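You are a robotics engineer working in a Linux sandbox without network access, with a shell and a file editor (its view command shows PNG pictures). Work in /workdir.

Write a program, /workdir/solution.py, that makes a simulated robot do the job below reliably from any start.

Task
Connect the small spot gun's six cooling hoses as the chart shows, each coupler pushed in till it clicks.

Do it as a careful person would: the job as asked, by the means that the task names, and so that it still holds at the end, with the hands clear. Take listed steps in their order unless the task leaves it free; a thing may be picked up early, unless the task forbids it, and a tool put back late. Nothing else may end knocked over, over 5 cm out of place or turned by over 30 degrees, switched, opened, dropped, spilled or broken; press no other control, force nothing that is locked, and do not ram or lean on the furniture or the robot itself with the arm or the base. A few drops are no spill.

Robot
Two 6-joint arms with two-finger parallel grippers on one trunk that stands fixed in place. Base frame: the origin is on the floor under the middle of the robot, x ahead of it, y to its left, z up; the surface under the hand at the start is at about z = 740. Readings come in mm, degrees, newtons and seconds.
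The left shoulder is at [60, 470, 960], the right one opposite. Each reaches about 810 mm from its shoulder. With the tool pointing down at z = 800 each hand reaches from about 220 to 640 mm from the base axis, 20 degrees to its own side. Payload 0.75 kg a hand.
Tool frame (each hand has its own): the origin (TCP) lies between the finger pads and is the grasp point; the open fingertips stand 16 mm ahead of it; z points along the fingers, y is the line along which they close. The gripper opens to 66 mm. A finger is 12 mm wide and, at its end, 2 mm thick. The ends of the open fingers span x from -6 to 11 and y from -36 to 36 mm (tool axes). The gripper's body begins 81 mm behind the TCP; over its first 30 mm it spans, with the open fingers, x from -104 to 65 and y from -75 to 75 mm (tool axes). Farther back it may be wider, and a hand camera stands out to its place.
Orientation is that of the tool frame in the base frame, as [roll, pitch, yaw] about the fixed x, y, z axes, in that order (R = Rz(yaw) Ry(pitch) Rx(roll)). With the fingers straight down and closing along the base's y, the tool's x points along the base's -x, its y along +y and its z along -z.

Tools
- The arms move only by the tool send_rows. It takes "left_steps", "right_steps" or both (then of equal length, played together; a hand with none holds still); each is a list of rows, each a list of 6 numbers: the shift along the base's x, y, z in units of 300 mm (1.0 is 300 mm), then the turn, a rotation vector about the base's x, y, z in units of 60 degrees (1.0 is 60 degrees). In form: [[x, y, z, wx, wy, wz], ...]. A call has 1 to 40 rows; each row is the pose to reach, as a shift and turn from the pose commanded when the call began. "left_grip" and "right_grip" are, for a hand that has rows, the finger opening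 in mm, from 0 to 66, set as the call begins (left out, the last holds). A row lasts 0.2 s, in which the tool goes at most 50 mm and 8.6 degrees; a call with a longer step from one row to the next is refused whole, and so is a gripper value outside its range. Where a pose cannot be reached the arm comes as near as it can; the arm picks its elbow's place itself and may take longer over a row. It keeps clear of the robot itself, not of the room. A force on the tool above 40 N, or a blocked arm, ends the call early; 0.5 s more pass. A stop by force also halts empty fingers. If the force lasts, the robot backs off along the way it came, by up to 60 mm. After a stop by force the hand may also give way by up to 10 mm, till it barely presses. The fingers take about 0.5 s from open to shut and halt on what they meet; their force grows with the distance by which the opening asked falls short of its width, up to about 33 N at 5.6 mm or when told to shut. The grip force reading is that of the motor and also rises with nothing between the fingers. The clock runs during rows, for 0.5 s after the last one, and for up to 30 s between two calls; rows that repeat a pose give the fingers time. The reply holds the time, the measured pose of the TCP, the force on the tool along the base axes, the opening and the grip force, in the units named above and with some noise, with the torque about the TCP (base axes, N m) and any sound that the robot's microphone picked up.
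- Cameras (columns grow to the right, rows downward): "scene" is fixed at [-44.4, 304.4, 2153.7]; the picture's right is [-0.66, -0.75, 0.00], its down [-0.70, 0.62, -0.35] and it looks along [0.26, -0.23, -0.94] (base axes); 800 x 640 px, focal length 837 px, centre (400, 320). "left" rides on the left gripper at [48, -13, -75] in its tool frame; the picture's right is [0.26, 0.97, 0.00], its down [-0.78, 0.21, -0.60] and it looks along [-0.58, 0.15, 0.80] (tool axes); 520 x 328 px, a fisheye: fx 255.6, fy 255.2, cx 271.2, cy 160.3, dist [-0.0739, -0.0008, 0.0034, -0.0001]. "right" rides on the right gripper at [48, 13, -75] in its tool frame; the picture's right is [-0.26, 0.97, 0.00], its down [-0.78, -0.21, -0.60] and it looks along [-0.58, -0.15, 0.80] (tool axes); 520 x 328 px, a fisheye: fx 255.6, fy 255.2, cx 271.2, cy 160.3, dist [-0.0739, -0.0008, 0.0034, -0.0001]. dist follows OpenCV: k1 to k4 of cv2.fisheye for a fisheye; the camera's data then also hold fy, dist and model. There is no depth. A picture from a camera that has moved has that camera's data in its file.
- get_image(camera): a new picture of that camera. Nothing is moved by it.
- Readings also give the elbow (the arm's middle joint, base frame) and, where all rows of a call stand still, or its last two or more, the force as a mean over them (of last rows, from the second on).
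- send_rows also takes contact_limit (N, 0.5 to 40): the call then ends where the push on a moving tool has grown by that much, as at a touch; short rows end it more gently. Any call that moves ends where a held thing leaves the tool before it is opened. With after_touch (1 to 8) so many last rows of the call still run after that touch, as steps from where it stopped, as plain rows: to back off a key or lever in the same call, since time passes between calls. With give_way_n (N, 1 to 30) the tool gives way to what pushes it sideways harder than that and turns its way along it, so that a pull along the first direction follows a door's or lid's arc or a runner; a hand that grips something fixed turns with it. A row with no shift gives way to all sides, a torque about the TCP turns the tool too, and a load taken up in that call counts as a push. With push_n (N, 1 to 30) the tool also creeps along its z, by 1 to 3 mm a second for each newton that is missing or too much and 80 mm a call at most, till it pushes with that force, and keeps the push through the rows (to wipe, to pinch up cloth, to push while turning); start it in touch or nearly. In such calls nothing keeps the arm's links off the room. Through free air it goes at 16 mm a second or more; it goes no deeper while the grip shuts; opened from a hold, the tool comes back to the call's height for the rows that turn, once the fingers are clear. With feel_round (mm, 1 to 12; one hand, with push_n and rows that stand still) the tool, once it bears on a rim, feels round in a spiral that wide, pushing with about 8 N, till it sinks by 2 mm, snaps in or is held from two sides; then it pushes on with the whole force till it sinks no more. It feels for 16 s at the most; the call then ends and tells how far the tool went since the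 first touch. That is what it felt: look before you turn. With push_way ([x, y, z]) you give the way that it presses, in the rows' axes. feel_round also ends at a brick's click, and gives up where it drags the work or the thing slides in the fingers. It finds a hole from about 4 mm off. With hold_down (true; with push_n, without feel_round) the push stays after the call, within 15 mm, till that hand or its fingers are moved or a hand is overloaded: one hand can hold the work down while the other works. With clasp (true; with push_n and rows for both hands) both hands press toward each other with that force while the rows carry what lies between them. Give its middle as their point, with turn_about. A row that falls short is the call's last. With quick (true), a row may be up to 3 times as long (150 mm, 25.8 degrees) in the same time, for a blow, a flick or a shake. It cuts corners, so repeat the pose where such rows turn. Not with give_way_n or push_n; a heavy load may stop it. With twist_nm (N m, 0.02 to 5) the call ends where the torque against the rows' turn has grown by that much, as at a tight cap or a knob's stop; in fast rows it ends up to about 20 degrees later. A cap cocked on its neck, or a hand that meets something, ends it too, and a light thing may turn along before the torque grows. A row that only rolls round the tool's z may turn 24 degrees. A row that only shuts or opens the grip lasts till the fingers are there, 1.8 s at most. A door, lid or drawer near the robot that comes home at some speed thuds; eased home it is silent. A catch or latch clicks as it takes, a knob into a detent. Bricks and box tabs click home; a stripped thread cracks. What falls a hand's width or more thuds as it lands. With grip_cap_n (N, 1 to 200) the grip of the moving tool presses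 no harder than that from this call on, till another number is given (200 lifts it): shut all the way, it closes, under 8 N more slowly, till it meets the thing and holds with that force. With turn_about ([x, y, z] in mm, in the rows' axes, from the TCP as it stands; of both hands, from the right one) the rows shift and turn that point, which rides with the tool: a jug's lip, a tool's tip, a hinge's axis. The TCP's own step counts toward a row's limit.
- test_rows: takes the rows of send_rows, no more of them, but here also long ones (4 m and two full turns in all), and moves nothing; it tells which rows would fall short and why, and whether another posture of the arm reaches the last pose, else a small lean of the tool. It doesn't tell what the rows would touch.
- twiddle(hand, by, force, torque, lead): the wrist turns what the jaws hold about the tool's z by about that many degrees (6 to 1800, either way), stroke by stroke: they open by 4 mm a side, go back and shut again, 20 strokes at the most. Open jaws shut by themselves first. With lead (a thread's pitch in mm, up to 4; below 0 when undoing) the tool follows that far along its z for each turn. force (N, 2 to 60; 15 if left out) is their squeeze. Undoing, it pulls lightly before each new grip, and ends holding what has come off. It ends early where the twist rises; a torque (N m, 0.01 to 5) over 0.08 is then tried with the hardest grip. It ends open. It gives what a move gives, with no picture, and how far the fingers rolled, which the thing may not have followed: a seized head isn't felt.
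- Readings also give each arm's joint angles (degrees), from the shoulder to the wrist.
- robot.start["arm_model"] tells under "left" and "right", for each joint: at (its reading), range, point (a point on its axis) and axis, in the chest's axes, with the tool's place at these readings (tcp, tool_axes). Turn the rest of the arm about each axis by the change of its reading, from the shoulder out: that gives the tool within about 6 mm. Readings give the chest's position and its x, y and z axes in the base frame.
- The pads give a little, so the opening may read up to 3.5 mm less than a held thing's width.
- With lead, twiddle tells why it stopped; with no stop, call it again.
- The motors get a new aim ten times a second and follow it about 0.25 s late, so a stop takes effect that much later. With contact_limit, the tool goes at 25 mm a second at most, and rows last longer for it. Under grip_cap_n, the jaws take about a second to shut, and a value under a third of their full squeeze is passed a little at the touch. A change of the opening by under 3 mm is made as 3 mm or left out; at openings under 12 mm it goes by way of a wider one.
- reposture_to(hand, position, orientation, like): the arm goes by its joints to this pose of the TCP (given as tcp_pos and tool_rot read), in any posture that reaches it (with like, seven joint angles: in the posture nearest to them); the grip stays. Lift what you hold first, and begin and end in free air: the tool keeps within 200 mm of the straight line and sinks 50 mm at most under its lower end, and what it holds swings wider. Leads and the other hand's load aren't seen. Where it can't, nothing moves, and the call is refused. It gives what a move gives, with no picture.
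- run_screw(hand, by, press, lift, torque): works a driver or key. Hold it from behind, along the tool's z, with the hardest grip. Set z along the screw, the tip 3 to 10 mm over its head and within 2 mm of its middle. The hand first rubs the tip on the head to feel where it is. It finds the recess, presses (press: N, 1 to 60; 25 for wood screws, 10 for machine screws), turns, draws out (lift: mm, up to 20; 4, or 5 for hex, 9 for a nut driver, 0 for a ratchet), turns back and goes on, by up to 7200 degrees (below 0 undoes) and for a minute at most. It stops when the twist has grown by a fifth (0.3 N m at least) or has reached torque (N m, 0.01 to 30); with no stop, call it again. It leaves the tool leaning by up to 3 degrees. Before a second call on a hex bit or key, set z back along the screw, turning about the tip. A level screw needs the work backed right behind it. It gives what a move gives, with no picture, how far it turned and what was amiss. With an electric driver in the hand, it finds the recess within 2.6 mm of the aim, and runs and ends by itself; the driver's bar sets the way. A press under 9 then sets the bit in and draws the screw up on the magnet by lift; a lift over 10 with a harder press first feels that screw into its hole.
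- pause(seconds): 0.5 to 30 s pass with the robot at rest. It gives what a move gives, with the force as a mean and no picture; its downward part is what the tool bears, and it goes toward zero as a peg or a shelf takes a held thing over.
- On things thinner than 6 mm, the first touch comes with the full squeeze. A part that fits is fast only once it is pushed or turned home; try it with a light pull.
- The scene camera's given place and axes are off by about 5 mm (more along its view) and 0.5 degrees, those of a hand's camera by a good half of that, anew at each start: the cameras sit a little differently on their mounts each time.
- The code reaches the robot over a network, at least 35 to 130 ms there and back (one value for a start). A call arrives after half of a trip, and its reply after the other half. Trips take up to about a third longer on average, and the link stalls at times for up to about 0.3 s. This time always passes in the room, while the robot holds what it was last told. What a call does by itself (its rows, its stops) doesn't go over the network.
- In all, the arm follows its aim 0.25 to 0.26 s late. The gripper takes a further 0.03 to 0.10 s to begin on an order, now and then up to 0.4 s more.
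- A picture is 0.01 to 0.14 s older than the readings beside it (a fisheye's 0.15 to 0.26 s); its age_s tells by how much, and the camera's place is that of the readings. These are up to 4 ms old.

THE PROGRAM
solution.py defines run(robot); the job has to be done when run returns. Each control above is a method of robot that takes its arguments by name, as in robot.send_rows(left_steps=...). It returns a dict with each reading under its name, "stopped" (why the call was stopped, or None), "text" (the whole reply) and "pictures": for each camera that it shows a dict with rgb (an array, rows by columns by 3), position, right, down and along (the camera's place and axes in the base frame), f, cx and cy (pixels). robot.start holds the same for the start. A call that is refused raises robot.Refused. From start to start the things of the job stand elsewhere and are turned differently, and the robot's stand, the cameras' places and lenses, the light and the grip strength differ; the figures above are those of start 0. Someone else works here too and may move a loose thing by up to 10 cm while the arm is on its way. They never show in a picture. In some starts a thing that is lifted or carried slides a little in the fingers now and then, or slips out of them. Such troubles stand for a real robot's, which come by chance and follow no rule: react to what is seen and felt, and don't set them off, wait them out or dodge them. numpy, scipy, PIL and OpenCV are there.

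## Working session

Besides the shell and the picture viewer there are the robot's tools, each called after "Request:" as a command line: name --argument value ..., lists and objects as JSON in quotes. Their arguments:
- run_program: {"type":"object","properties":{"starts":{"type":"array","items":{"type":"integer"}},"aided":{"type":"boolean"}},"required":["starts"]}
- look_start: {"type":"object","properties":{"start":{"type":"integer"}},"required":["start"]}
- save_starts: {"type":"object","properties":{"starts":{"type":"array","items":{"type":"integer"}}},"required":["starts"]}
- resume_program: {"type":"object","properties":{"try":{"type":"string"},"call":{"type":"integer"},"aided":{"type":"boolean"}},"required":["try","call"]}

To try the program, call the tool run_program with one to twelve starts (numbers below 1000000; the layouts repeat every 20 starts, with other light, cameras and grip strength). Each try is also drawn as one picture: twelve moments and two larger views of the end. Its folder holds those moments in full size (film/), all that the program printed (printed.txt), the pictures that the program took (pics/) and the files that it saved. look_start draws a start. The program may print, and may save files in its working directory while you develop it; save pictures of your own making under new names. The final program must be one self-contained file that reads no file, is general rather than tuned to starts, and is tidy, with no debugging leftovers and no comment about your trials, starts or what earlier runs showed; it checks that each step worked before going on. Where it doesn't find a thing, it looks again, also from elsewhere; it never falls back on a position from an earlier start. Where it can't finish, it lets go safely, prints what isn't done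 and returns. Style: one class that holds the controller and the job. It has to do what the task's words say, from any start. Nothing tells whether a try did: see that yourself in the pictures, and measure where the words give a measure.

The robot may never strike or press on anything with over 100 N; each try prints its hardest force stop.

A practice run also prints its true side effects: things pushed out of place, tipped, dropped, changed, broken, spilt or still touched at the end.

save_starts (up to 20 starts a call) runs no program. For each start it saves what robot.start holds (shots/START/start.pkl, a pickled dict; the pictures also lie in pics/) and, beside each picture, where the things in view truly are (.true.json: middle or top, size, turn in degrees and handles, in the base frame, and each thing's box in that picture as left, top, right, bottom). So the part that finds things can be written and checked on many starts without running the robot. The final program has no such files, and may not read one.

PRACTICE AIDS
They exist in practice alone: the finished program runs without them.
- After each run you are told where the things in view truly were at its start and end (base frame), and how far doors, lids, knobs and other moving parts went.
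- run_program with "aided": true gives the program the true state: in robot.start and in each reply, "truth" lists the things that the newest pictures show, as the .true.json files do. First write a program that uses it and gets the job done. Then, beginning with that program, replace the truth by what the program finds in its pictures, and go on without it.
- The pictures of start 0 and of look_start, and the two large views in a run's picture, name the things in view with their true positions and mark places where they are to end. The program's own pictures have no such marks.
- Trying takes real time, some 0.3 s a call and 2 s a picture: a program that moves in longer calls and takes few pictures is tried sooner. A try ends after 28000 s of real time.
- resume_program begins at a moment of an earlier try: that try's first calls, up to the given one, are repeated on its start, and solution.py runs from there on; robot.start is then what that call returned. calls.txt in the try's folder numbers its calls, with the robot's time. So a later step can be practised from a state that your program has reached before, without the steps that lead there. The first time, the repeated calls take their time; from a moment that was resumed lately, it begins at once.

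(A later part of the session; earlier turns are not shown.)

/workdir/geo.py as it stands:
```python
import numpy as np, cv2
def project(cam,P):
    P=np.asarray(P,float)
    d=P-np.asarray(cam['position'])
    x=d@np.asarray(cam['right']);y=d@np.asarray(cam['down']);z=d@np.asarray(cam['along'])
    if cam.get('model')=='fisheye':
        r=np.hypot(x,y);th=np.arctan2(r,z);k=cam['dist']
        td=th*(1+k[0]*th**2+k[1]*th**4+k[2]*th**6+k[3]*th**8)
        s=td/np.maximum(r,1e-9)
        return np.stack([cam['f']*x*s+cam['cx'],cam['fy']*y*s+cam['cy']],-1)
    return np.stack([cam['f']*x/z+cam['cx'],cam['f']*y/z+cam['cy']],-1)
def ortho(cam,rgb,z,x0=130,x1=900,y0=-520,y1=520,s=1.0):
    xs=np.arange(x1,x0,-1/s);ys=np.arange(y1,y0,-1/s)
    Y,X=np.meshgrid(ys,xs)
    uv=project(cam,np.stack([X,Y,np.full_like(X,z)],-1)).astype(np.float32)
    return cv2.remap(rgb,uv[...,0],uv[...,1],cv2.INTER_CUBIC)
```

View /workdir/v/o.png

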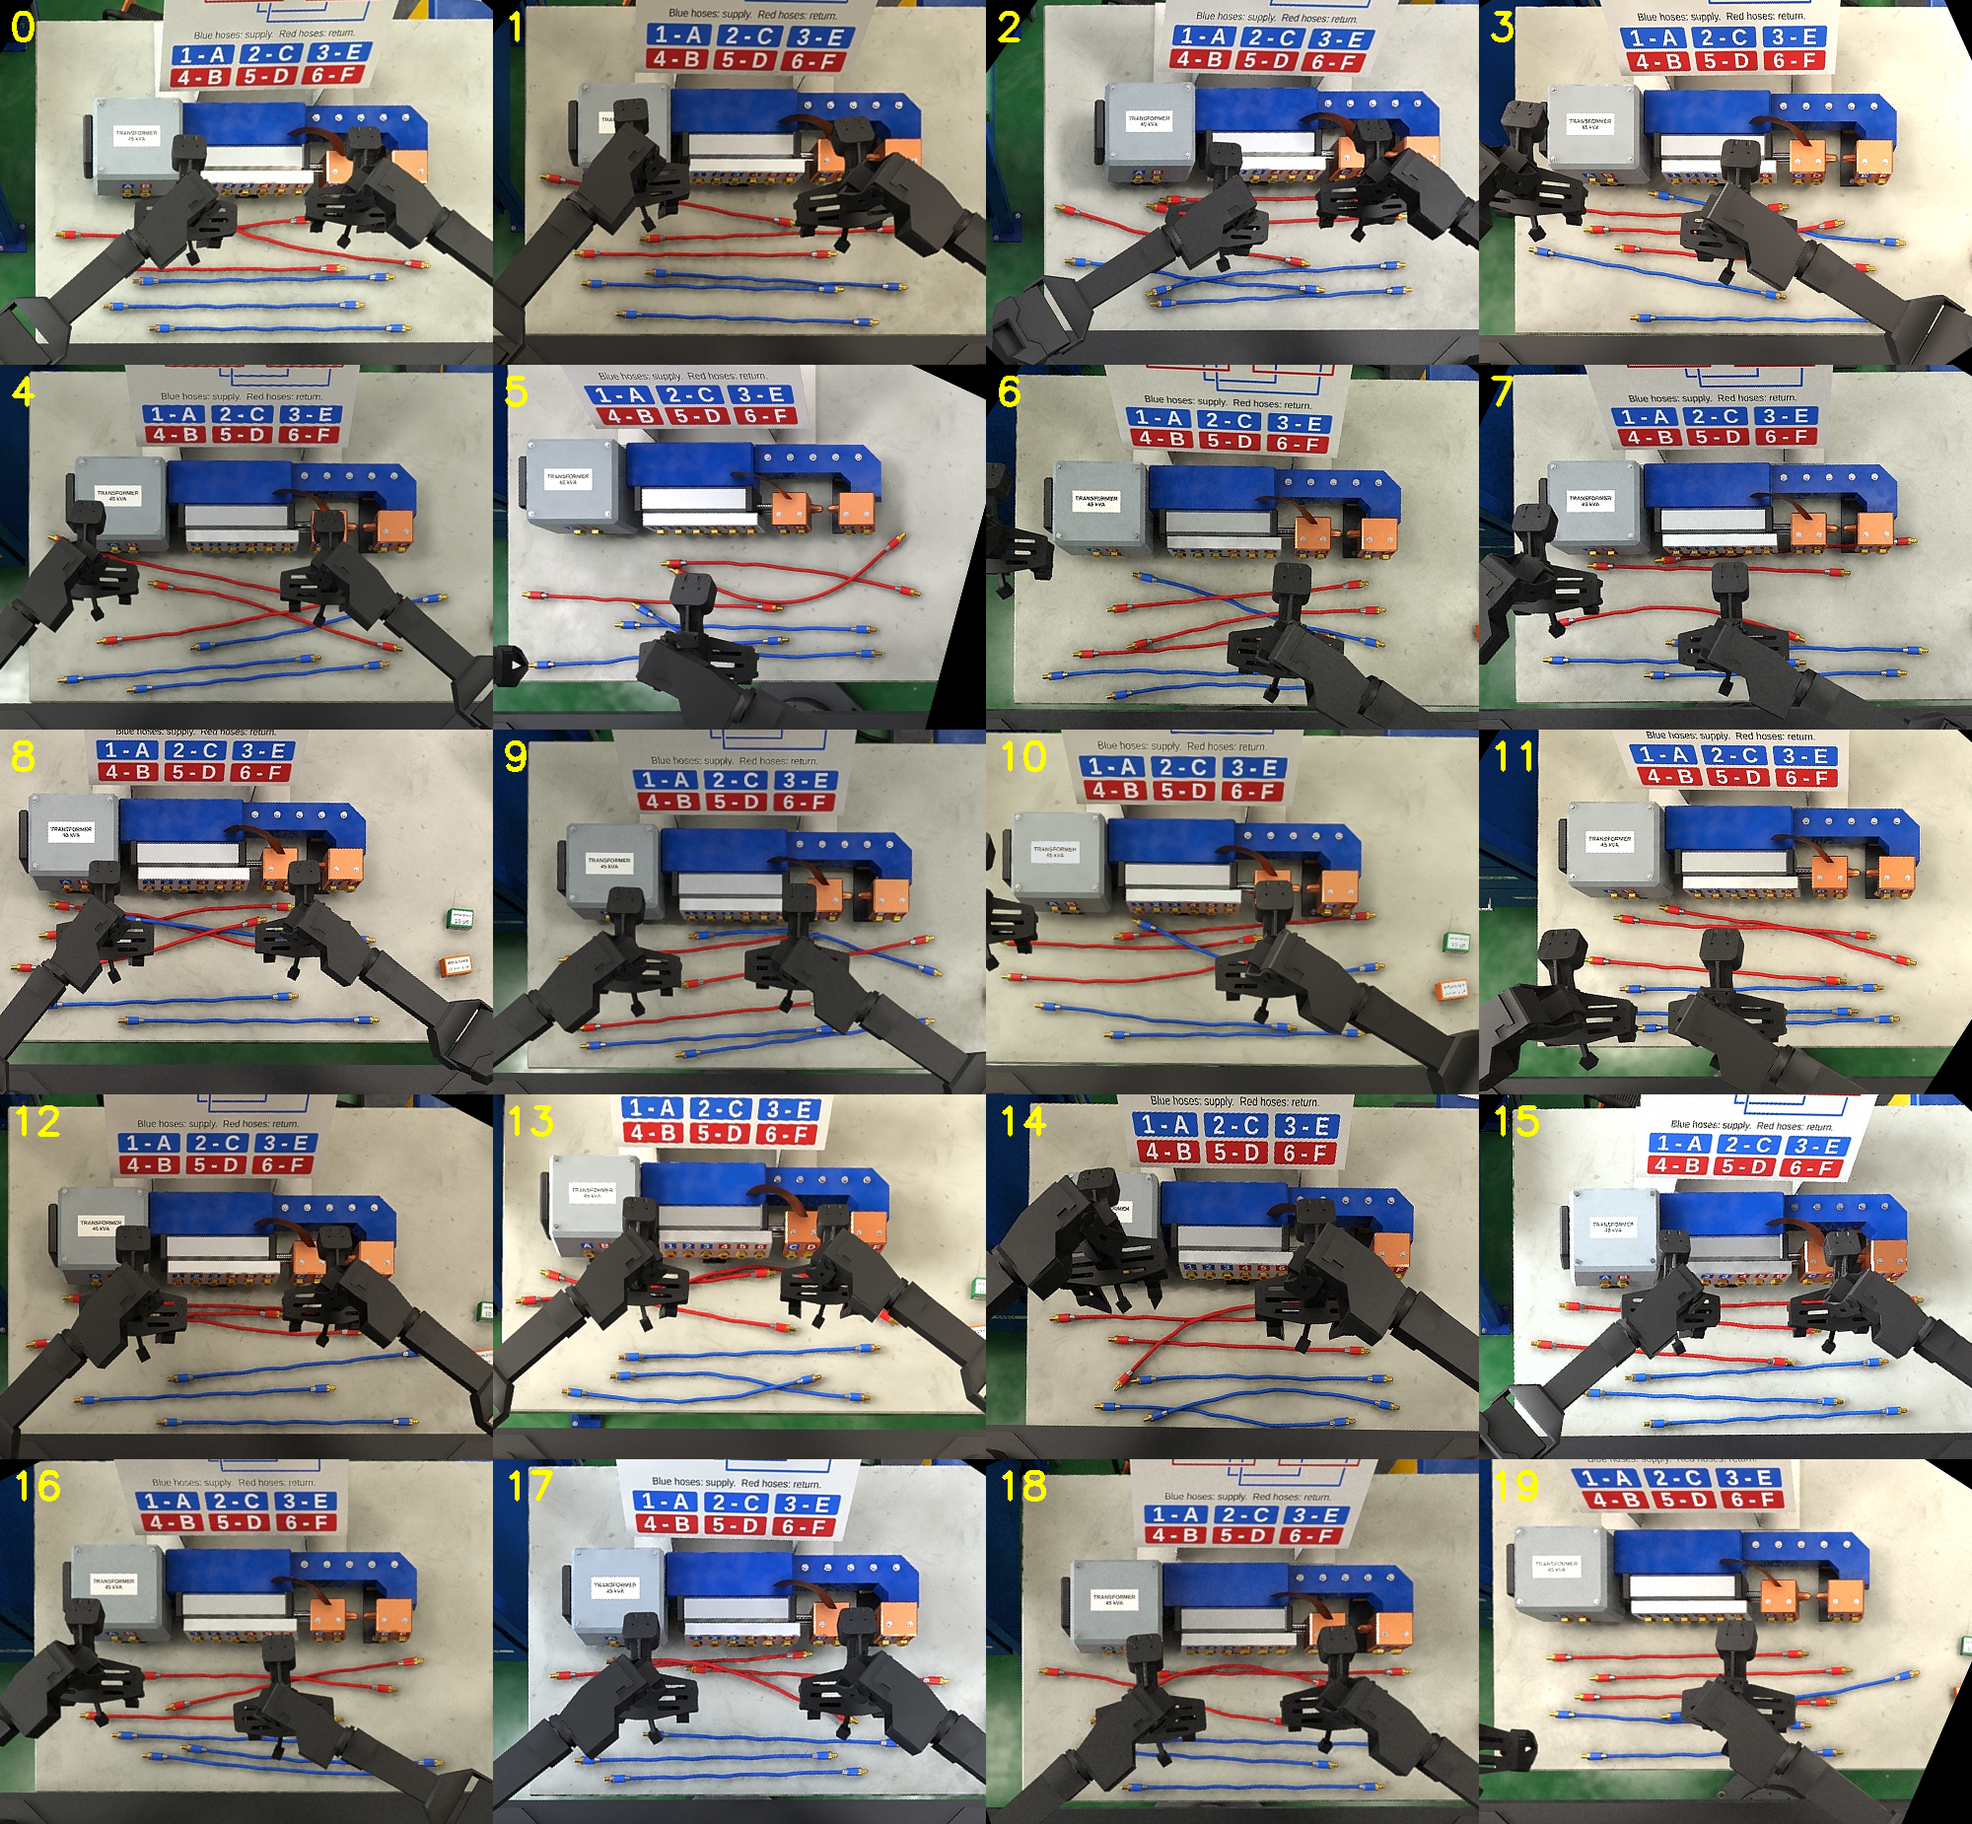

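```bash
cd /workdir; cat > solution.py <<'E'
import numpy as np, time, os, pickle
from scipy.spatial.transform import Rotation as Rot
np.set_printoptions(precision=1,suppress=True,linewidth=200)
def tool(yaw,tilt):
    return (Rot.from_euler('z',yaw,degrees=True)*Rot.from_euler('y',-tilt,degrees=True)*Rot.from_euler('xyz',[180,0,180],degrees=True))
class C:
    def __init__(s,robot):
        s.r=robot; s.last=robot.start
        s.cmd={h:(np.array(robot.start[h+'_tcp_pos']),Rot.from_euler('xyz',robot.start[h+'_tool_rot'],degrees=True)) for h in('left','right')}
    def move(s,goals,grip={},step=35,hold=2,**kw):
        n=1
        for h,(p,R) in goals.items():
            p0,R0=s.cmd[h]
            n=max(n,int(np.ceil(np.linalg.norm(np.array(p)-p0)/step)),int(np.ceil(np.degrees((R*R0.inv()).magnitude())/7)))
        a={}
        for h,(p,R) in goals.items():
            p0,R0=s.cmd[h]
            d=np.r_[(np.array(p)-p0)/300,(R*R0.inv()).as_rotvec(degrees=True)/60]
            a[h+'_steps']=[(d*min(1,(i+1)/n)).tolist() for i in range(n+hold)]
            if h in grip:a[h+'_grip']=grip[h]
            s.cmd[h]=(np.array(p,float),R)
        t=time.time()
        s.last=r=s.r.send_rows(**a,**kw)
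        print('real',round(time.time()-t,2),'t',r['t'],r['stopped'],list(r['pictures']))
        for h in goals:
            Rr=Rot.from_euler('xyz',r[h+'_tool_rot'],degrees=True)
            print(' ',h,s.cmd[h][0],'err',np.array(r[h+'_tcp_pos'])-s.cmd[h][0],(Rr*s.cmd[h][1].inv()).as_rotvec(degrees=True),r[h+'_ft_force'],r[h+'_joint angles'])
        return r
    def pic(s,c):
        t=time.time();r=s.r.get_image(camera=c);print('pic',c,round(time.time()-t,2),r.keys(),r['text']);return r
def run(robot):
    print(os.getcwd(),os.listdir('.'),os.path.exists('/workdir/geo.py'),os.cpu_count())
    print([a for a in dir(robot) if not a.startswith('_')])
    c=C(robot)
    r=c.move({'left':([300,480,1000],tool(0,0)),'right':([300,-480,1000],tool(0,0))})
    print(r['text'])
    c.pic('scene')
    c.move({'left':([400,250,900],tool(0,30)),'right':([400,-250,900],tool(0,30))})
    c.pic('left');c.pic('right')
    c.move({'left':([460,250,850],tool(0,35)),'right':([460,-250,850],tool(0,35))})
    c.pic('left');c.pic('right')
    c.move({'left':([460,170,850],tool(0,35)),'right':([460,-170,850],tool(0,35))})
    c.pic('left');c.pic('right')
    c.move({'left':([460,50,850],tool(0,35)),'right':([460,-300,850],tool(0,35))})
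    c.pic('left');c.pic('right')
    c.move({'left':([460,300,850],tool(0,35)),'right':([460,-50,850],tool(0,35))})
    c.pic('left');c.pic('right');c.pic('scene')
E
```

```text
(no output)
```

Request:
run_program --starts '[0]'

```text
start 0: the program ran to its end; ended at 14 s after 18 calls; force stops 0; side effects: none; picture: runs/002_start0/film.png
truly, at the start (base frame, mm): blue cooling hose middle [222.0, -67.0, 745.0]; blue hose coupler middle [222.0, 183.0, 748.0], turned 0.0 degrees; blue hose coupler middle [221.0, -317.0, 748.0], turned 0.0 degrees; blue cooling hose middle [270.0, 31.0, 745.0]; blue hose coupler middle [269.0, 281.0, 748.0], turned 0.0 degrees; blue hose coupler middle [271.0, -220.0, 748.0], turned 0.0 degrees; blue cooling hose middle [326.0, -33.0, 745.0]; blue hose coupler middle [322.0, 217.0, 748.0], turned 1.0 degrees; blue hose coupler middle [330.0, -283.0, 748.0], turned 1.0 degrees; red cooling hose middle [348.0, 70.0, 745.0]; red hose coupler middle [349.0, 320.0, 748.0], turned 0.0 degrees; red hose coupler middle [348.0, -180.0, 748.0], turned 0.0 degrees; red cooling hose middle [399.0, -112.0, 747.0]; red hose coupler middle [468.0, 127.0, 749.0], turned -110.0 degrees; red hose coupler middle [356.0, -358.0, 748.0], turned -7.0 degrees; red cooling hose middle [429.0, 132.0, 745.0]
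truly, at the end (base frame, mm): blue cooling hose middle [222.0, -67.0, 745.0]; blue hose coupler middle [222.0, 183.0, 748.0], turned 0.0 degrees; blue hose coupler middle [221.0, -317.0, 748.0], turned 0.0 degrees; blue cooling hose middle [270.0, 31.0, 745.0]; blue hose coupler middle [269.0, 281.0, 748.0], turned 0.0 degrees; blue hose coupler middle [271.0, -220.0, 748.0], turned 0.0 degrees; blue cooling hose middle [326.0, -33.0, 745.0]; blue hose coupler middle [322.0, 217.0, 748.0], turned 1.0 degrees; blue hose coupler middle [330.0, -283.0, 748.0], turned 1.0 degrees; red cooling hose middle [348.0, 70.0, 745.0]; red hose coupler middle [348.0, -180.0, 748.0], turned 0.0 degrees; red cooling hose middle [399.0, -112.0, 747.0]; red hose coupler middle [468.0, 127.0, 749.0], turned -110.0 degrees; red cooling hose middle [429.0, 132.0, 745.0]; red hose coupler middle [422.0, 381.0, 748.0], turned -2.0 degrees; red hose coupler middle [451.0, -117.0, 748.0], turned 4.0 degrees
]
right_elbow: [11.1, -466.9, 1262.0]
left joints allow a turn about the tool's z of: [170.0, -170.0]
right joints allow a turn about the tool's z of: [180.0, -170.0]
chest position: [-0.0, 0.0, 960.1]
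chest axes: [[1.0, 0.0, 0.0], [0.0, 1.0, 0.0], [0.0, 0.0, 1.0]]
pic scene 0.72 dict_keys(['stopped', 'text', 'taken', 'pictures']) taken
real 1.65 t 6.0 None []
  left [400. 250. 900.] err [-6.7  7.  -0.4] [-0.3  0.  -0.4] [-7.4, 8.2, 1.2] [42.1, 3.4, 0.0, 124.2, -35.6, 34.2, 68.3]
  right [ 400. -250.  900.] err [-4.6 -5.7  5.2] [ 0.4 -0.1  0.6] [-7.8, -8.3, 0.8] [42.0, 3.1, 0.0, 123.4, -34.7, 35.0, 67.1]
pic left 0.71 dict_keys(['stopped', 'text', 'taken', 'pictures']) taken
pic right 0.65 dict_keys(['stopped', 'text', 'taken', 'pictures']) taken
real 1.07 t 7.7 None []
  left [460. 250. 850.] err [-6.   3.   0.3] [-0.  -0.1 -0.7] [-8.7, 5.7, 4.4] [37.7, 17.0, 0.0, 119.0, -55.5, 24.9, 84.5]
  right [ 460. -250.  850.] err [-5.7 -2.4  5.4] [0.3 0.1 0.7] [-8.9, -5.0, 4.6] [37.5, 16.3, 0.0, 118.7, -52.9, 25.1, 81.9]
pic left 0.56 dict_keys(['stopped', 'text', 'taken', 'pictures']) taken
pic right 0.64 dict_keys(['stopped', 'text', 'taken', 'pictures']) taken
real 0.95 t 9.5 None []
  left [460. 170. 850.] err [-2.4  2.7  2.4] [-0.2 -0.3 -0.3] [-8.5, 10.5, 1.8] [46.4, 24.6, 0.0, 105.4, -48.3, 33.5, 83.5]
  right [ 460. -170.  850.] err [-2.5 -3.1  4.7] [0.3 0.  0.7] [-7.3, -9.8, 0.7] [46.1, 24.1, 0.0, 105.4, -47.3, 33.4, 82.0]
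pic left 0.67 dict_keys(['stopped', 'text', 'taken', 'pictures']) taken
pic right 0.46 dict_keys(['stopped', 'text', 'taken', 'pictures']) taken
real 1.1 t 11.4 None []
  left [460.  50. 850.] err [-1.6  3.3  0.3] [-0.  -0.3 -0.3] [-8.7, 14.7, 1.6] [55.7, 39.7, 0.0, 78.0, -39.8, 48.0, 78.9]
  right [ 460. -300.  850.] err [-3.2 -1.8 -3.6] [-0.   1.1  0.5] [10.3, 7.8, -5.1] [30.3, 14.2, 0.0, 124.1, -55.5, 19.7, 79.3]
pic left 0.51 dict_keys(['stopped', 'text', 'taken', 'pictures']) taken
pic right 0.49 dict_keys(['stopped', 'text', 'taken', 'pictures']) taken
real 1.75 t 14.1 None []
  left [460. 300. 850.] err [-6.   4.  -5.8] [ 0.3  0.9 -0.4] [9.2, -7.3, -4.7] [30.5, 14.1, 0.0, 124.9, -57.9, 19.7, 81.8]
  right [460. -50. 850.] err [-4.1 -6.2  0.6] [0.3 0.  0.5] [-8.6, -13.9, 2.3] [55.7, 38.9, 0.0, 79.4, -39.6, 47.2, 79.0]
pic left 0.6 dict_keys(['stopped', 'text', 'taken', 'pictures']) taken
pic right 0.51 dict_keys(['stopped', 'text', 'taken', 'pictures']) taken
pic scene 0.61 dict_keys(['stopped', 'text', 'taken', 'pictures']) taken
```

```bash
cd /workdir/runs/002_start0; ls -R . | head -60; head -50 printed.txt; cat calls.txt | cut -c1-200; cat pics/*left.json | head -2
```

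```text
.:
calls.txt
film
film.png
pics
printed.txt
solution.py

./film:
00_0s.png
01_0s.png
02_3s.png
03_3s.png
04_3s.png
05_9s.png
06_9s.png
07_14s.png
08_14s.png
09_14s.png
10_14s.png
11_14s.png

./pics:
000_left.json
000_left.png
000_right.json
000_right.png
000_scene.json
000_scene.png
002_scene.json
002_scene.png
004_left.json
004_left.png
005_right.json
005_right.png
007_left.json
007_left.png
008_right.json
008_right.png
011_left.json
011_left.png
012_right.json
012_right.png
014_left.json
014_left.png
015_right.json
015_right.png
017_left.json
017_left.png
018_right.json
018_right.png
019_scene.json
019_scene.png
/workdir/runs/002_start0 ['.link', 'solution.py', 'printed.txt', 'pics'] True 2
['Refused', 'start']
real 2.12 t 3.4 None []
  left [ 300.  480. 1000.] err [-0.9  0.4  1.8] [-0.6  0.9  0. ] [10.6, -1.0, 3.2] [-3.0, -20.9, 0.0, 122.4, 0.6, 79.4, -3.1]
  right [ 300. -480. 1000.] err [ 2.8 -1.   4.9] [0.8 0.5 0.1] [10.6, 0.5, 2.8] [-3.2, -20.5, 0.0, 121.5, 0.7, 79.6, -3.4]
t: 3.4
left_tcp_pos: [299.1, 480.4, 1001.8]
left_tool_rot: [-179.4, -0.9, -180.0]
left_ft_force: [10.6, -1.0, 3.2]
left_mean force: [11.41, -0.26, 3.58]
left_torque: [0.04, 0.34, 0.04]
left_width: 65.9
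left_finger_force: 0.0
left_joint angles: [-3.0, -20.9, 0.0, 122.4, 0.6, 79.4, -3.1]
left_elbow: [9.0, 467.1, 1261.1]
right_tcp_pos: [302.8, -481.0, 1004.9]
right_tool_rot: [179.2, -0.5, -179.9]
right_ft_force: [10.6, 0.5, 2.8]
right_mean force: [10.33, 0.28, 3.33]
right_torque: [-0.09, 0.13, 0.01]
right_width: 65.9
right_finger_force: 0.0
right_joint angles: [-3.2, -20.5, 0.0, 121.5, 0.7, 79.6, -3.4]
right_elbow: [11.1, -466.9, 1262.0]
left joints allow a turn about the tool's z of: [170.0, -170.0]
right joints allow a turn about the tool's z of: [180.0, -170.0]
chest position: [-0.0, 0.0, 960.1]
chest axes: [[1.0, 0.0, 0.0], [0.0, 1.0, 0.0], [0.0, 0.0, 1.0]]
pic scene 0.72 dict_keys(['stopped', 'text', 'taken', 'pictures']) taken
real 1.65 t 6.0 None []
  left [400. 250. 900.] err [-6.7  7.  -0.4] [-0.3  0.  -0.4] [-7.4, 8.2, 1.2] [42.1, 3.4, 0.0, 124.2, -35.6, 34.2, 68.3]
  right [ 400. -250.  900.] err [-4.6 -5.7  5.2] [ 0.4 -0.1  0.6] [-7.8, -8.3, 0.8] [42.0, 3.1, 0.0, 123.4, -34.7, 35.0, 67.1]
pic left 0.71 dict_keys(['stopped', 'text', 'taken', 'pictures']) taken
pic right 0.65 dict_keys(['stopped', 'text', 'taken', 'pictures']) taken
real 1.07 t 7.7 None []
  left [460. 250. 850.] err [-6.   3.   0.3] [-0.  -0.1 -0.7] [-8.7, 5.7, 4.4] [37.7, 17.0, 0.0, 119.0, -55.5, 24.9, 84.5]
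  right [ 460. -250.  850.] err [-5.7 -2.4  5.4] [0.3 0.1 0.7] [-8.9, -5.0, 4.6] [37.5, 16.3, 0.0, 118.7, -52.9, 25.1, 81.9]
pic left 0.56 dict_keys(['stopped', 'text', 'taken', 'pictures']) taken
pic right 0.64 dict_keys(['stopped', 'text', 'taken', 'pictures']) taken
real 0.95 t 9.5 None []
  left [460. 170. 850.] err [-2.4  2.7  2.4] [-0.2 -0.3 -0.3] [-8.5, 10.5, 1.8] [46.4, 24.6, 0.0, 105.4, -48.3, 33.5, 83.5]
  right [ 460. -170.  850.] err [-2.5 -3.1  4.7] [0.3 0.  0.7] [-7.3, -9.8, 0.7] [46.1, 24.1, 0.0, 105.4, -47.3, 33.4, 82.0]
pic left 0.67 dict_keys(['stopped', 'text', 'taken', 'pictures']) taken
pic right 0.46 dict_keys(['stopped', 'text', 'taken', 'pictures']) taken
real 1.1 t 11.4 None []
  left [460.  50. 850.] err [-1.6  3.3  0.3] [-0.  -0.3 -0.3] [-8.7, 14.7, 1.6] [55.7, 39.7, 0.0, 78.0, -39.8, 48.0, 78.9]
  right [ 460. -300.  850.] err [-3.2 -1.8 -3.6] [-0.   1.1  0.5] [10.3, 7.8, -5.1] [30.3, 14.2, 0.0, 124.1, -55.5, 19.7, 79.3]
pic left 0.51 dict_keys(['stopped', 'text', 'taken', 'pictures']) taken
pic right 0.49 dict_keys(['stopped', 'text', 'taken', 'pictures']) taken
real 1.75 t 14.1 None []
1 3.4 s send_rows
2 3.4 s get_image
3 6.0 s send_rows
4 6.1 s get_image
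5 6.2 s get_image
6 7.7 s send_rows
7 7.8 s get_image
8 7.9 s get_image
9 9.5 s send_rows
10 9.5 s get_image
11 9.6 s get_image
12 11.4 s send_rows
13 11.4 s get_image
14 11.5 s get_image
15 14.1 s send_rows
16 14.2 s get_image
17 14.2 s get_image
18 14.3 s get_image
{"position": [252.1, 175.3, 1164.0], "right": [-0.255, 0.9669, 0.0084], "down": [0.7792, 0.2003, 0.594], "along": [0.5727, 0.158, -0.8044], "f": 255.6, "cx": 271.2, "cy": 160.3, "fy": 255.2, "dist": [-0.0739, -0.0008, 0.0034, -0.0001], "model": "fisheye", "age_s": 0.226}{"position": [314.1, 244.8, 939.9], "right": [-0.2132, 0.9677, -0.1349], "down": [0.3758, 0.2087, 0.9029], "along": [0.9019, 0.1418, -0.408], "f": 255.6, "cx": 271.2, "cy": 160.3, "fy": 255.2, "dist": [-0.0739, -0.0008, 0.0034, -0.0001], "model": "fisheye", "age_s": 0.235}{"position": [371.4, 240.6, 883.1], "right": [-0.1981, 0.969, -0.1479], "down": [0.293, 0.2024, 0.9345], "along": [0.9354, 0.1418, -0.324], "f": 255.6, "cx": 271.2, "cy": 160.3, "fy": 255.2, "dist": [-0.0739, -0.0008, 0.0034, -0.0001], "model": "fisheye", "age_s": 0.237}{"position": [374.8, 160.3, 884.6], "right": [-0.2035, 0.967, -0.153], "down": [0.2893, 0.2088, 0.9342], "along": [0.9354, 0.1458, -0.3222], "f": 255.6, "cx": 271.2, "cy": 160.3, "fy": 255.2, "dist": [-0.0739, -0.0008, 0.0034, -0.0001], "model": "fisheye", "age_s": 0.227}{"position": [375.6, 40.9, 882.5], "right": [-0.2033, 0.9677, -0.1491], "down": [0.2894, 0.2048, 0.935], "along": [0.9353, 0.147, -0.3217], "f": 255.6, "cx": 271.2, "cy": 160.3, "fy": 255.2, "dist": [-0.0739, -0.0008, 0.0034, -0.0001], "model": "fisheye", "age_s": 0.239}{"position": [371.9, 291.4, 878.3], "right": [-0.2053, 0.969, -0.1378], "down": [0.3095, 0.1978, 0.9301], "along": [0.9285, 0.1483, -0.3405], "f": 255.6, "cx": 271.2, "cy": 160.3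, "fy": 255.2, "dist": [-0.0739, -0.0008, 0.0034, -0.0001], "model": "fisheye", "age_s": 0.23}
```

```bash
cd /workdir; cat > mont.py <<'E'
import sys,cv2,numpy as np,os
def mont(files,out,cols=3,scale=1.0,crop=None):
    ims=[]
    for f in files:
        im=cv2.imread(f) if isinstance(f,str) else f
        if crop: im=im[crop[1]:crop[3],crop[0]:crop[2]]
        im=cv2.resize(im,None,fx=scale,fy=scale,interpolation=cv2.INTER_CUBIC if scale>1 else cv2.INTER_AREA)
        if isinstance(f,str): cv2.putText(im,os.path.basename(f)[:-4],(3,14),0,0.5,(0,255,255),1)
        ims.append(im)
    H=max(i.shape[0] for i in ims);W=max(i.shape[1] for i in ims)
    rows=(len(ims)+cols-1)//cols
    M=np.zeros((rows*H,cols*W,3),np.uint8)
    for k,im in enumerate(ims):
        M[k//cols*H:k//cols*H+im.shape[0],k%cols*W:k%cols*W+im.shape[1]]=im
    cv2.imwrite(out,M)
if __name__=='__main__':
    a=sys.argv[1:]
    crop=None
    if ',' in a[2]: crop=[int(v) for v in a.pop(2).split(',')]
    mont(a[2:],'/workdir/v/m.png',int(a[0]),float(a[1]),crop)
E
cd runs/002_start0/pics; python3 /workdir/mont.py 2 1.5 004_left.png 005_right.png 007_left.png 008_right.png 014_left.png 018_right.png
```

```text
(no output)
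```

View /workdir/v/m.png

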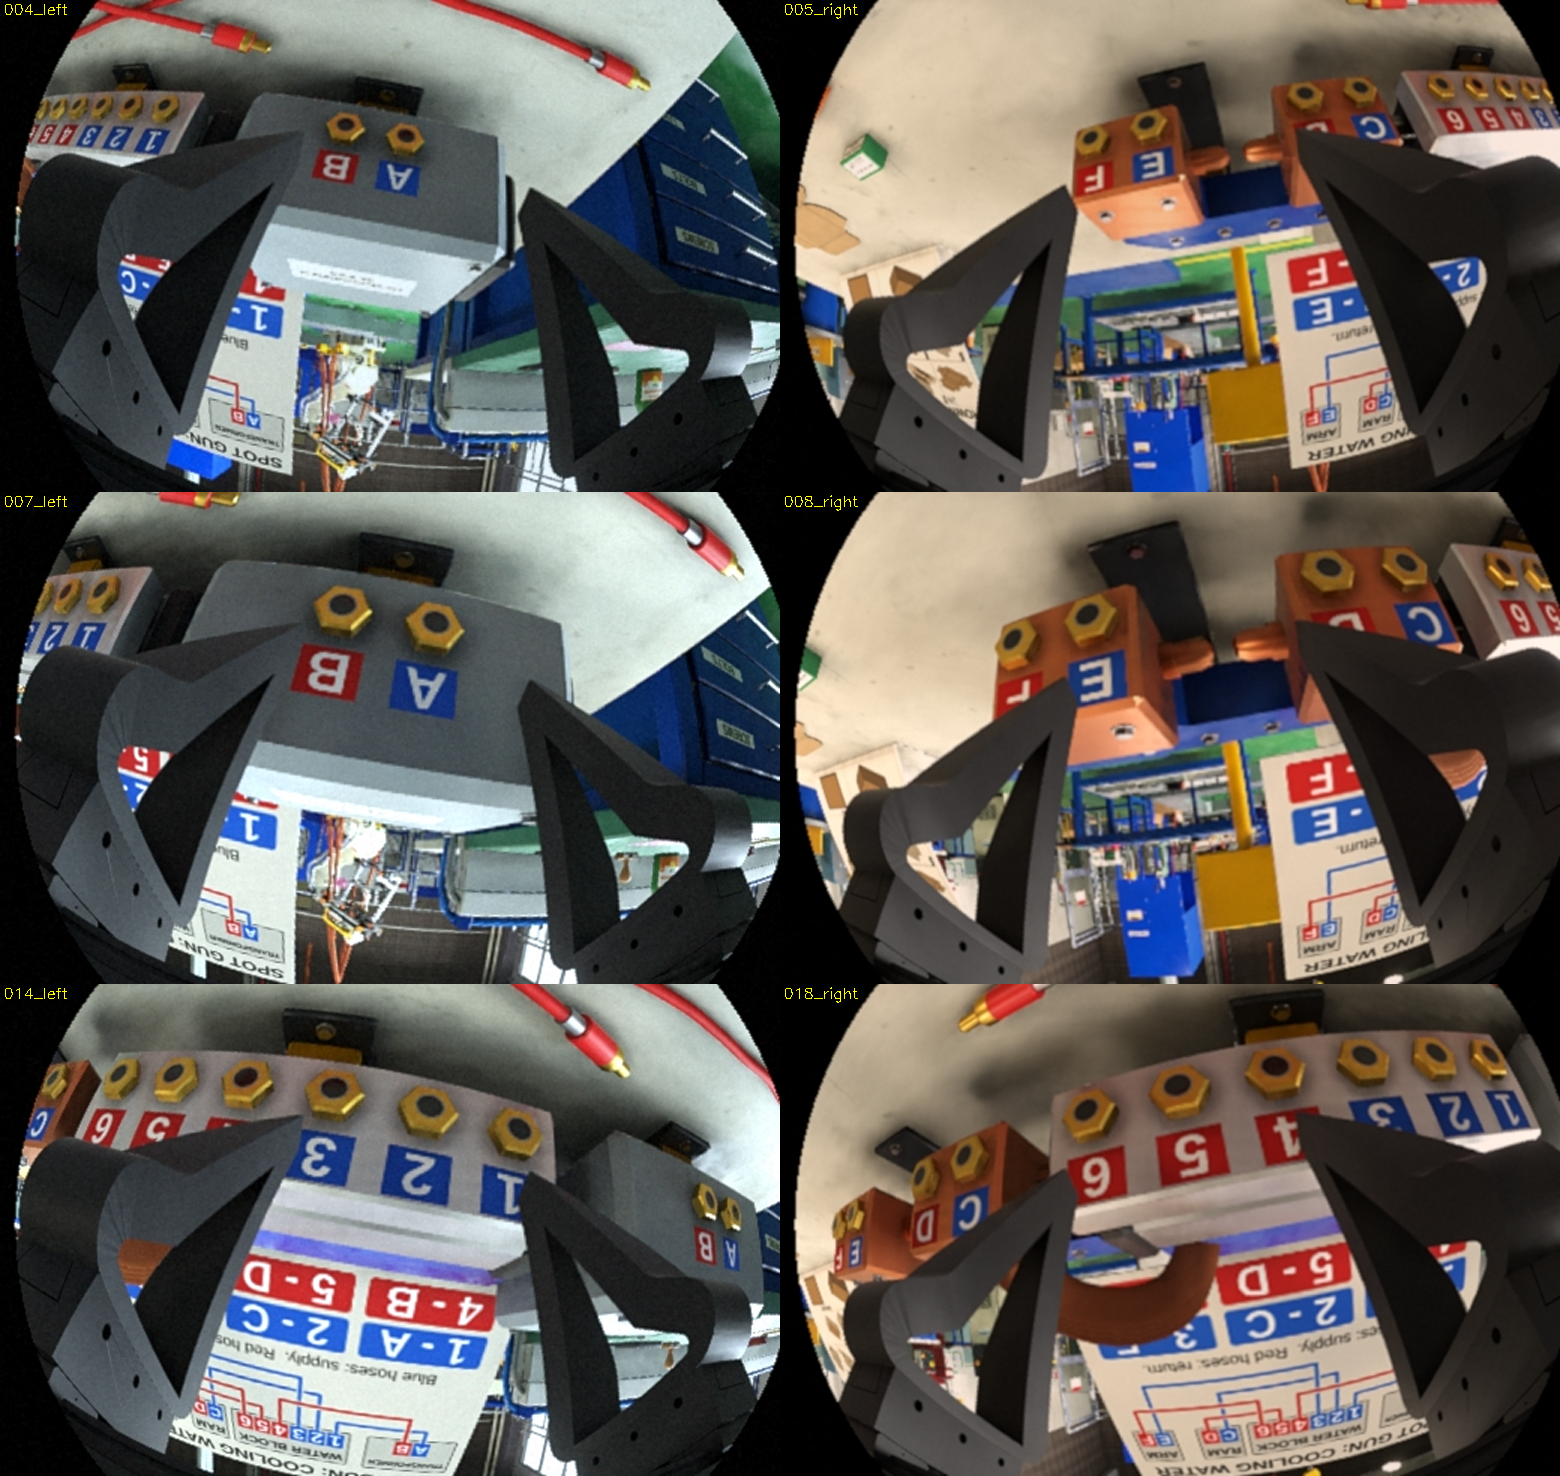

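View /workdir/runs/002_start0/film.png

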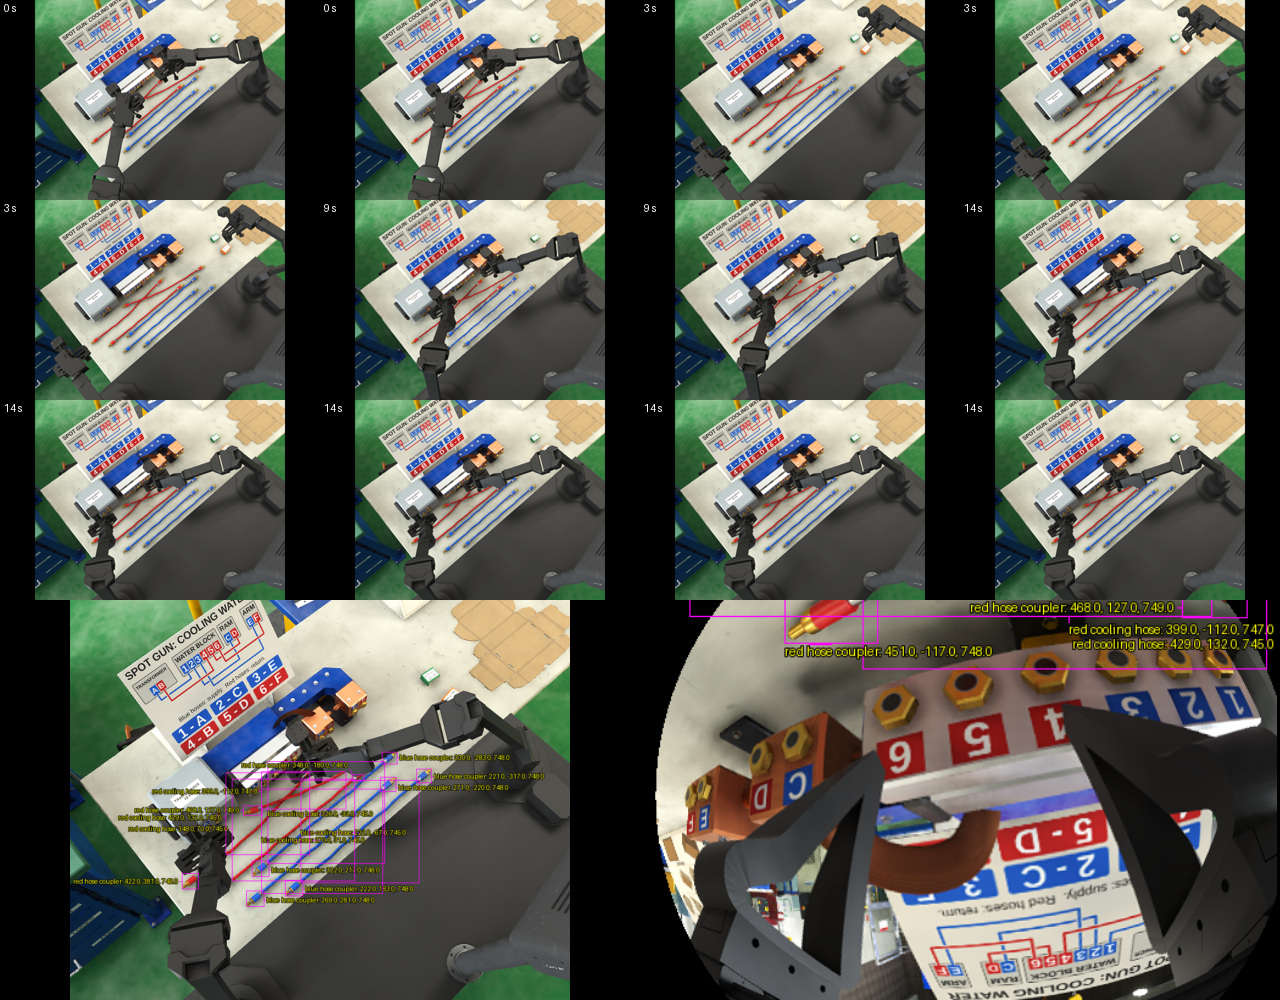

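```bash
cd /workdir; cat >> geo.py <<'E'
import json
def load(path):
    cam=json.load(open(path.replace('.png','.json')))
    for k in('position','right','down','along'):cam[k]=np.array(cam[k],float)
    cam['rgb']=cv2.imread(path)[...,::-1].copy()
    return cam
def rays(cam,uv):
    uv=np.asarray(uv,float)
    x=(uv[...,0]-cam['cx'])/cam['f'];y=(uv[...,1]-cam['cy'])/cam.get('fy',cam['f'])
    if cam.get('model')=='fisheye':
        td=np.hypot(x,y);th=td.copy();k=cam['dist']
        for _ in range(8):
            th=td/(1+k[0]*th**2+k[1]*th**4+k[2]*th**6+k[3]*th**8)
        s=np.sin(th)/np.maximum(td,1e-9)
        d=np.stack([x*s,y*s,np.cos(th)],-1)
    else:
        d=np.stack([x,y,np.ones_like(x)],-1);d/=np.linalg.norm(d,axis=-1,keepdims=True)
    return d@np.array([cam['right'],cam['down'],cam['along']])
def face(cam,x,y0,y1,z0,z1,s=3):
    ys=np.arange(y1,y0,-1/s);zs=np.arange(z1,z0,-1/s)
    Y,Z=np.meshgrid(ys,zs)
    uv=project(cam,np.stack([np.full_like(Y,x),Y,Z],-1)).astype(np.float32)
    return cv2.remap(cam['rgb'],uv[...,0],uv[...,1],cv2.INTER_CUBIC)
E
python3 -c "
from geo import *
c=load('runs/002_start0/pics/002_scene.png')
im=ortho(c,c['rgb'],748,x0=150,x1=800,y0=-480,y1=480,s=1.6)
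cv2.imwrite('v/a.png',im[...,::-1])
c=load('runs/002_start0/pics/007_left.png')
a=cv2.resize(c['rgb'][20:170,170:340],None,fx=5,fy=5,interpolation=cv2.INTER_CUBIC)
c=load('runs/002_start0/pics/007_left.png')
b=cv2.resize(c['rgb'][0:150,350:520],None,fx=5,fy=5,interpolation=cv2.INTER_CUBIC)
cv2.imwrite('v/b.png',np.hstack([a,b])[...,::-1])
"

```

```text
(no output)
```

View /workdir/v/a.png

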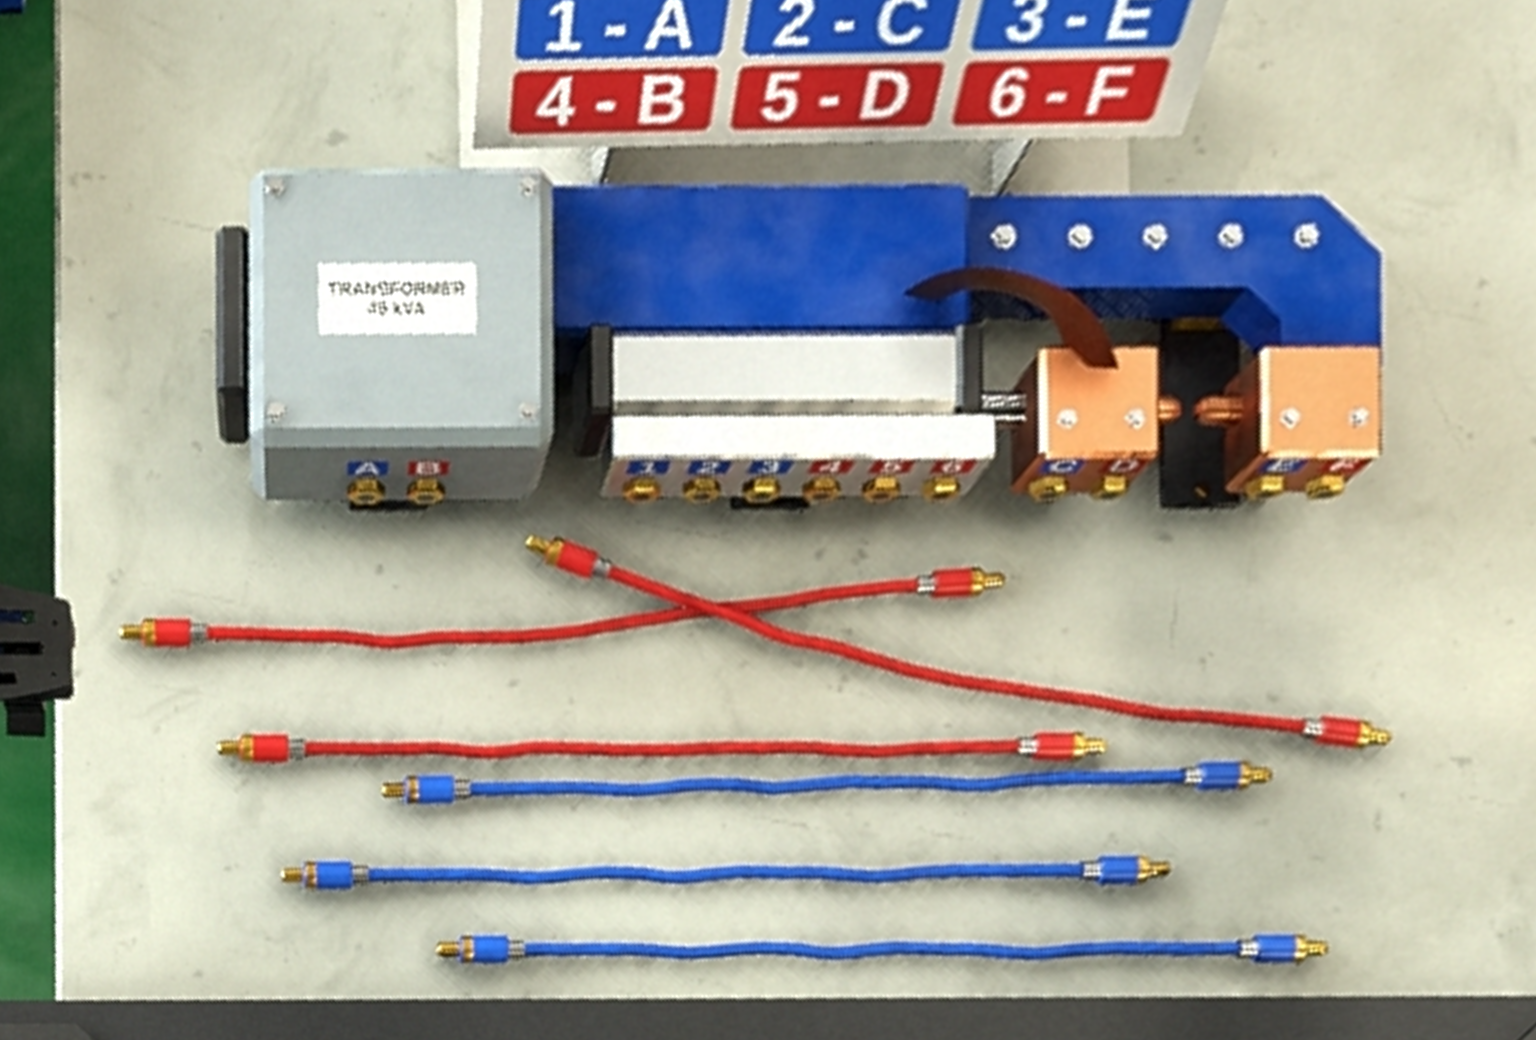

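View /workdir/v/b.png

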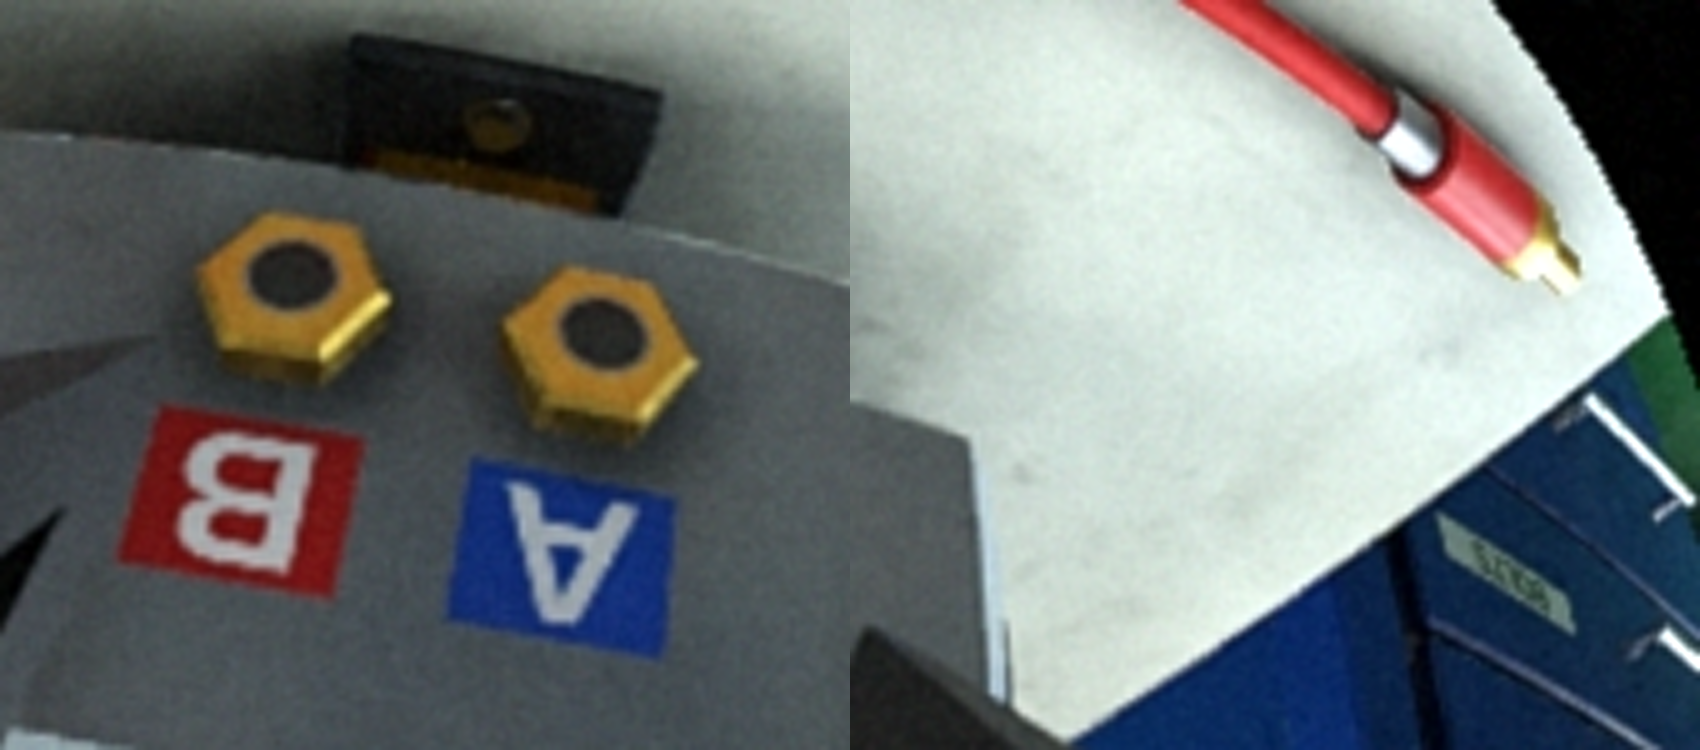

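```bash
cd /workdir; cat > ba.py <<'E'
from geo import *
from scipy.optimize import least_squares
from scipy.spatial.transform import Rotation as Rot
import glob
np.set_printoptions(precision=2,suppress=True,linewidth=200)
P='runs/002_start0/pics/'
# rough bore clicks in the 1.5x montage
clicks={'004_left':((0,0),{'A':(405,136),'B':(346,125),'1':(165,105),'2':(131,104),'3':(101,104)}),
'005_right':((780,0),{'F':(1089,139),'E':(1148,126),'D':(1303,95),'C':(1361,89),'6':(1441,85),'5':(1478,83)}),
'007_left':((0,492),{'A':(436,622),'B':(343,604),'1':(101,592),'2':(67,593)}),
'008_right':((780,492),{'F':(1013,640),'E':(1089,612),'D':(1328,568),'C':(1404,565),'6':(1501,569)}),
'014_left':((0,984),{'1':(518,1130),'2':(429,1106),'3':(335,1088),'4':(247,1080),'5':(174,1077),'6':(119,1077),'C':(54,1080),'B':(709,1199),'A':(734,1213)}),
'018_right':((780,984),{'6':(1088,1114),'5':(1179,1087),'4':(1276,1068),'3':(1364,1058),'2':(1436,1056),'1':(1492,1056),'C':(964,1155),'D':(921,1178)})}
cams={k:load(P+k+'.png') for k in clicks}
names='AB123456CDEF'
for n in names:
    A=np.zeros((3,3));b=np.zeros(3);c=0
    for k,(o,d) in clicks.items():
        if n in d:
            r=rays(cams[k],(np.array(d[n])-o+.5)/1.5-.5);M=np.eye(3)-np.outer(r,r);A+=M;b+=M@cams[k]['position'];c+=1
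    print(n,c,np.linalg.solve(A,b) if c>1 else None)
E
python3 ba.py
```

```text
A 3 [484.29 261.76 796.51]
B 3 [485.56 226.68 796.61]
1 4 [489.54  98.02 797.42]
2 4 [492.83  60.76 795.77]
3 3 [493.09  22.6  793.48]
4 2 [496.1  -15.86 788.08]
5 3 [481.25 -48.64 799.51]
6 4 [485.21 -86.03 797.61]
C 4 [ 486.29 -151.77  795.07]
D 3 [ 481.08 -191.    793.93]
E 2 [ 458.61 -278.41  812.48]
F 2 [ 466.03 -314.64  804.28]
```

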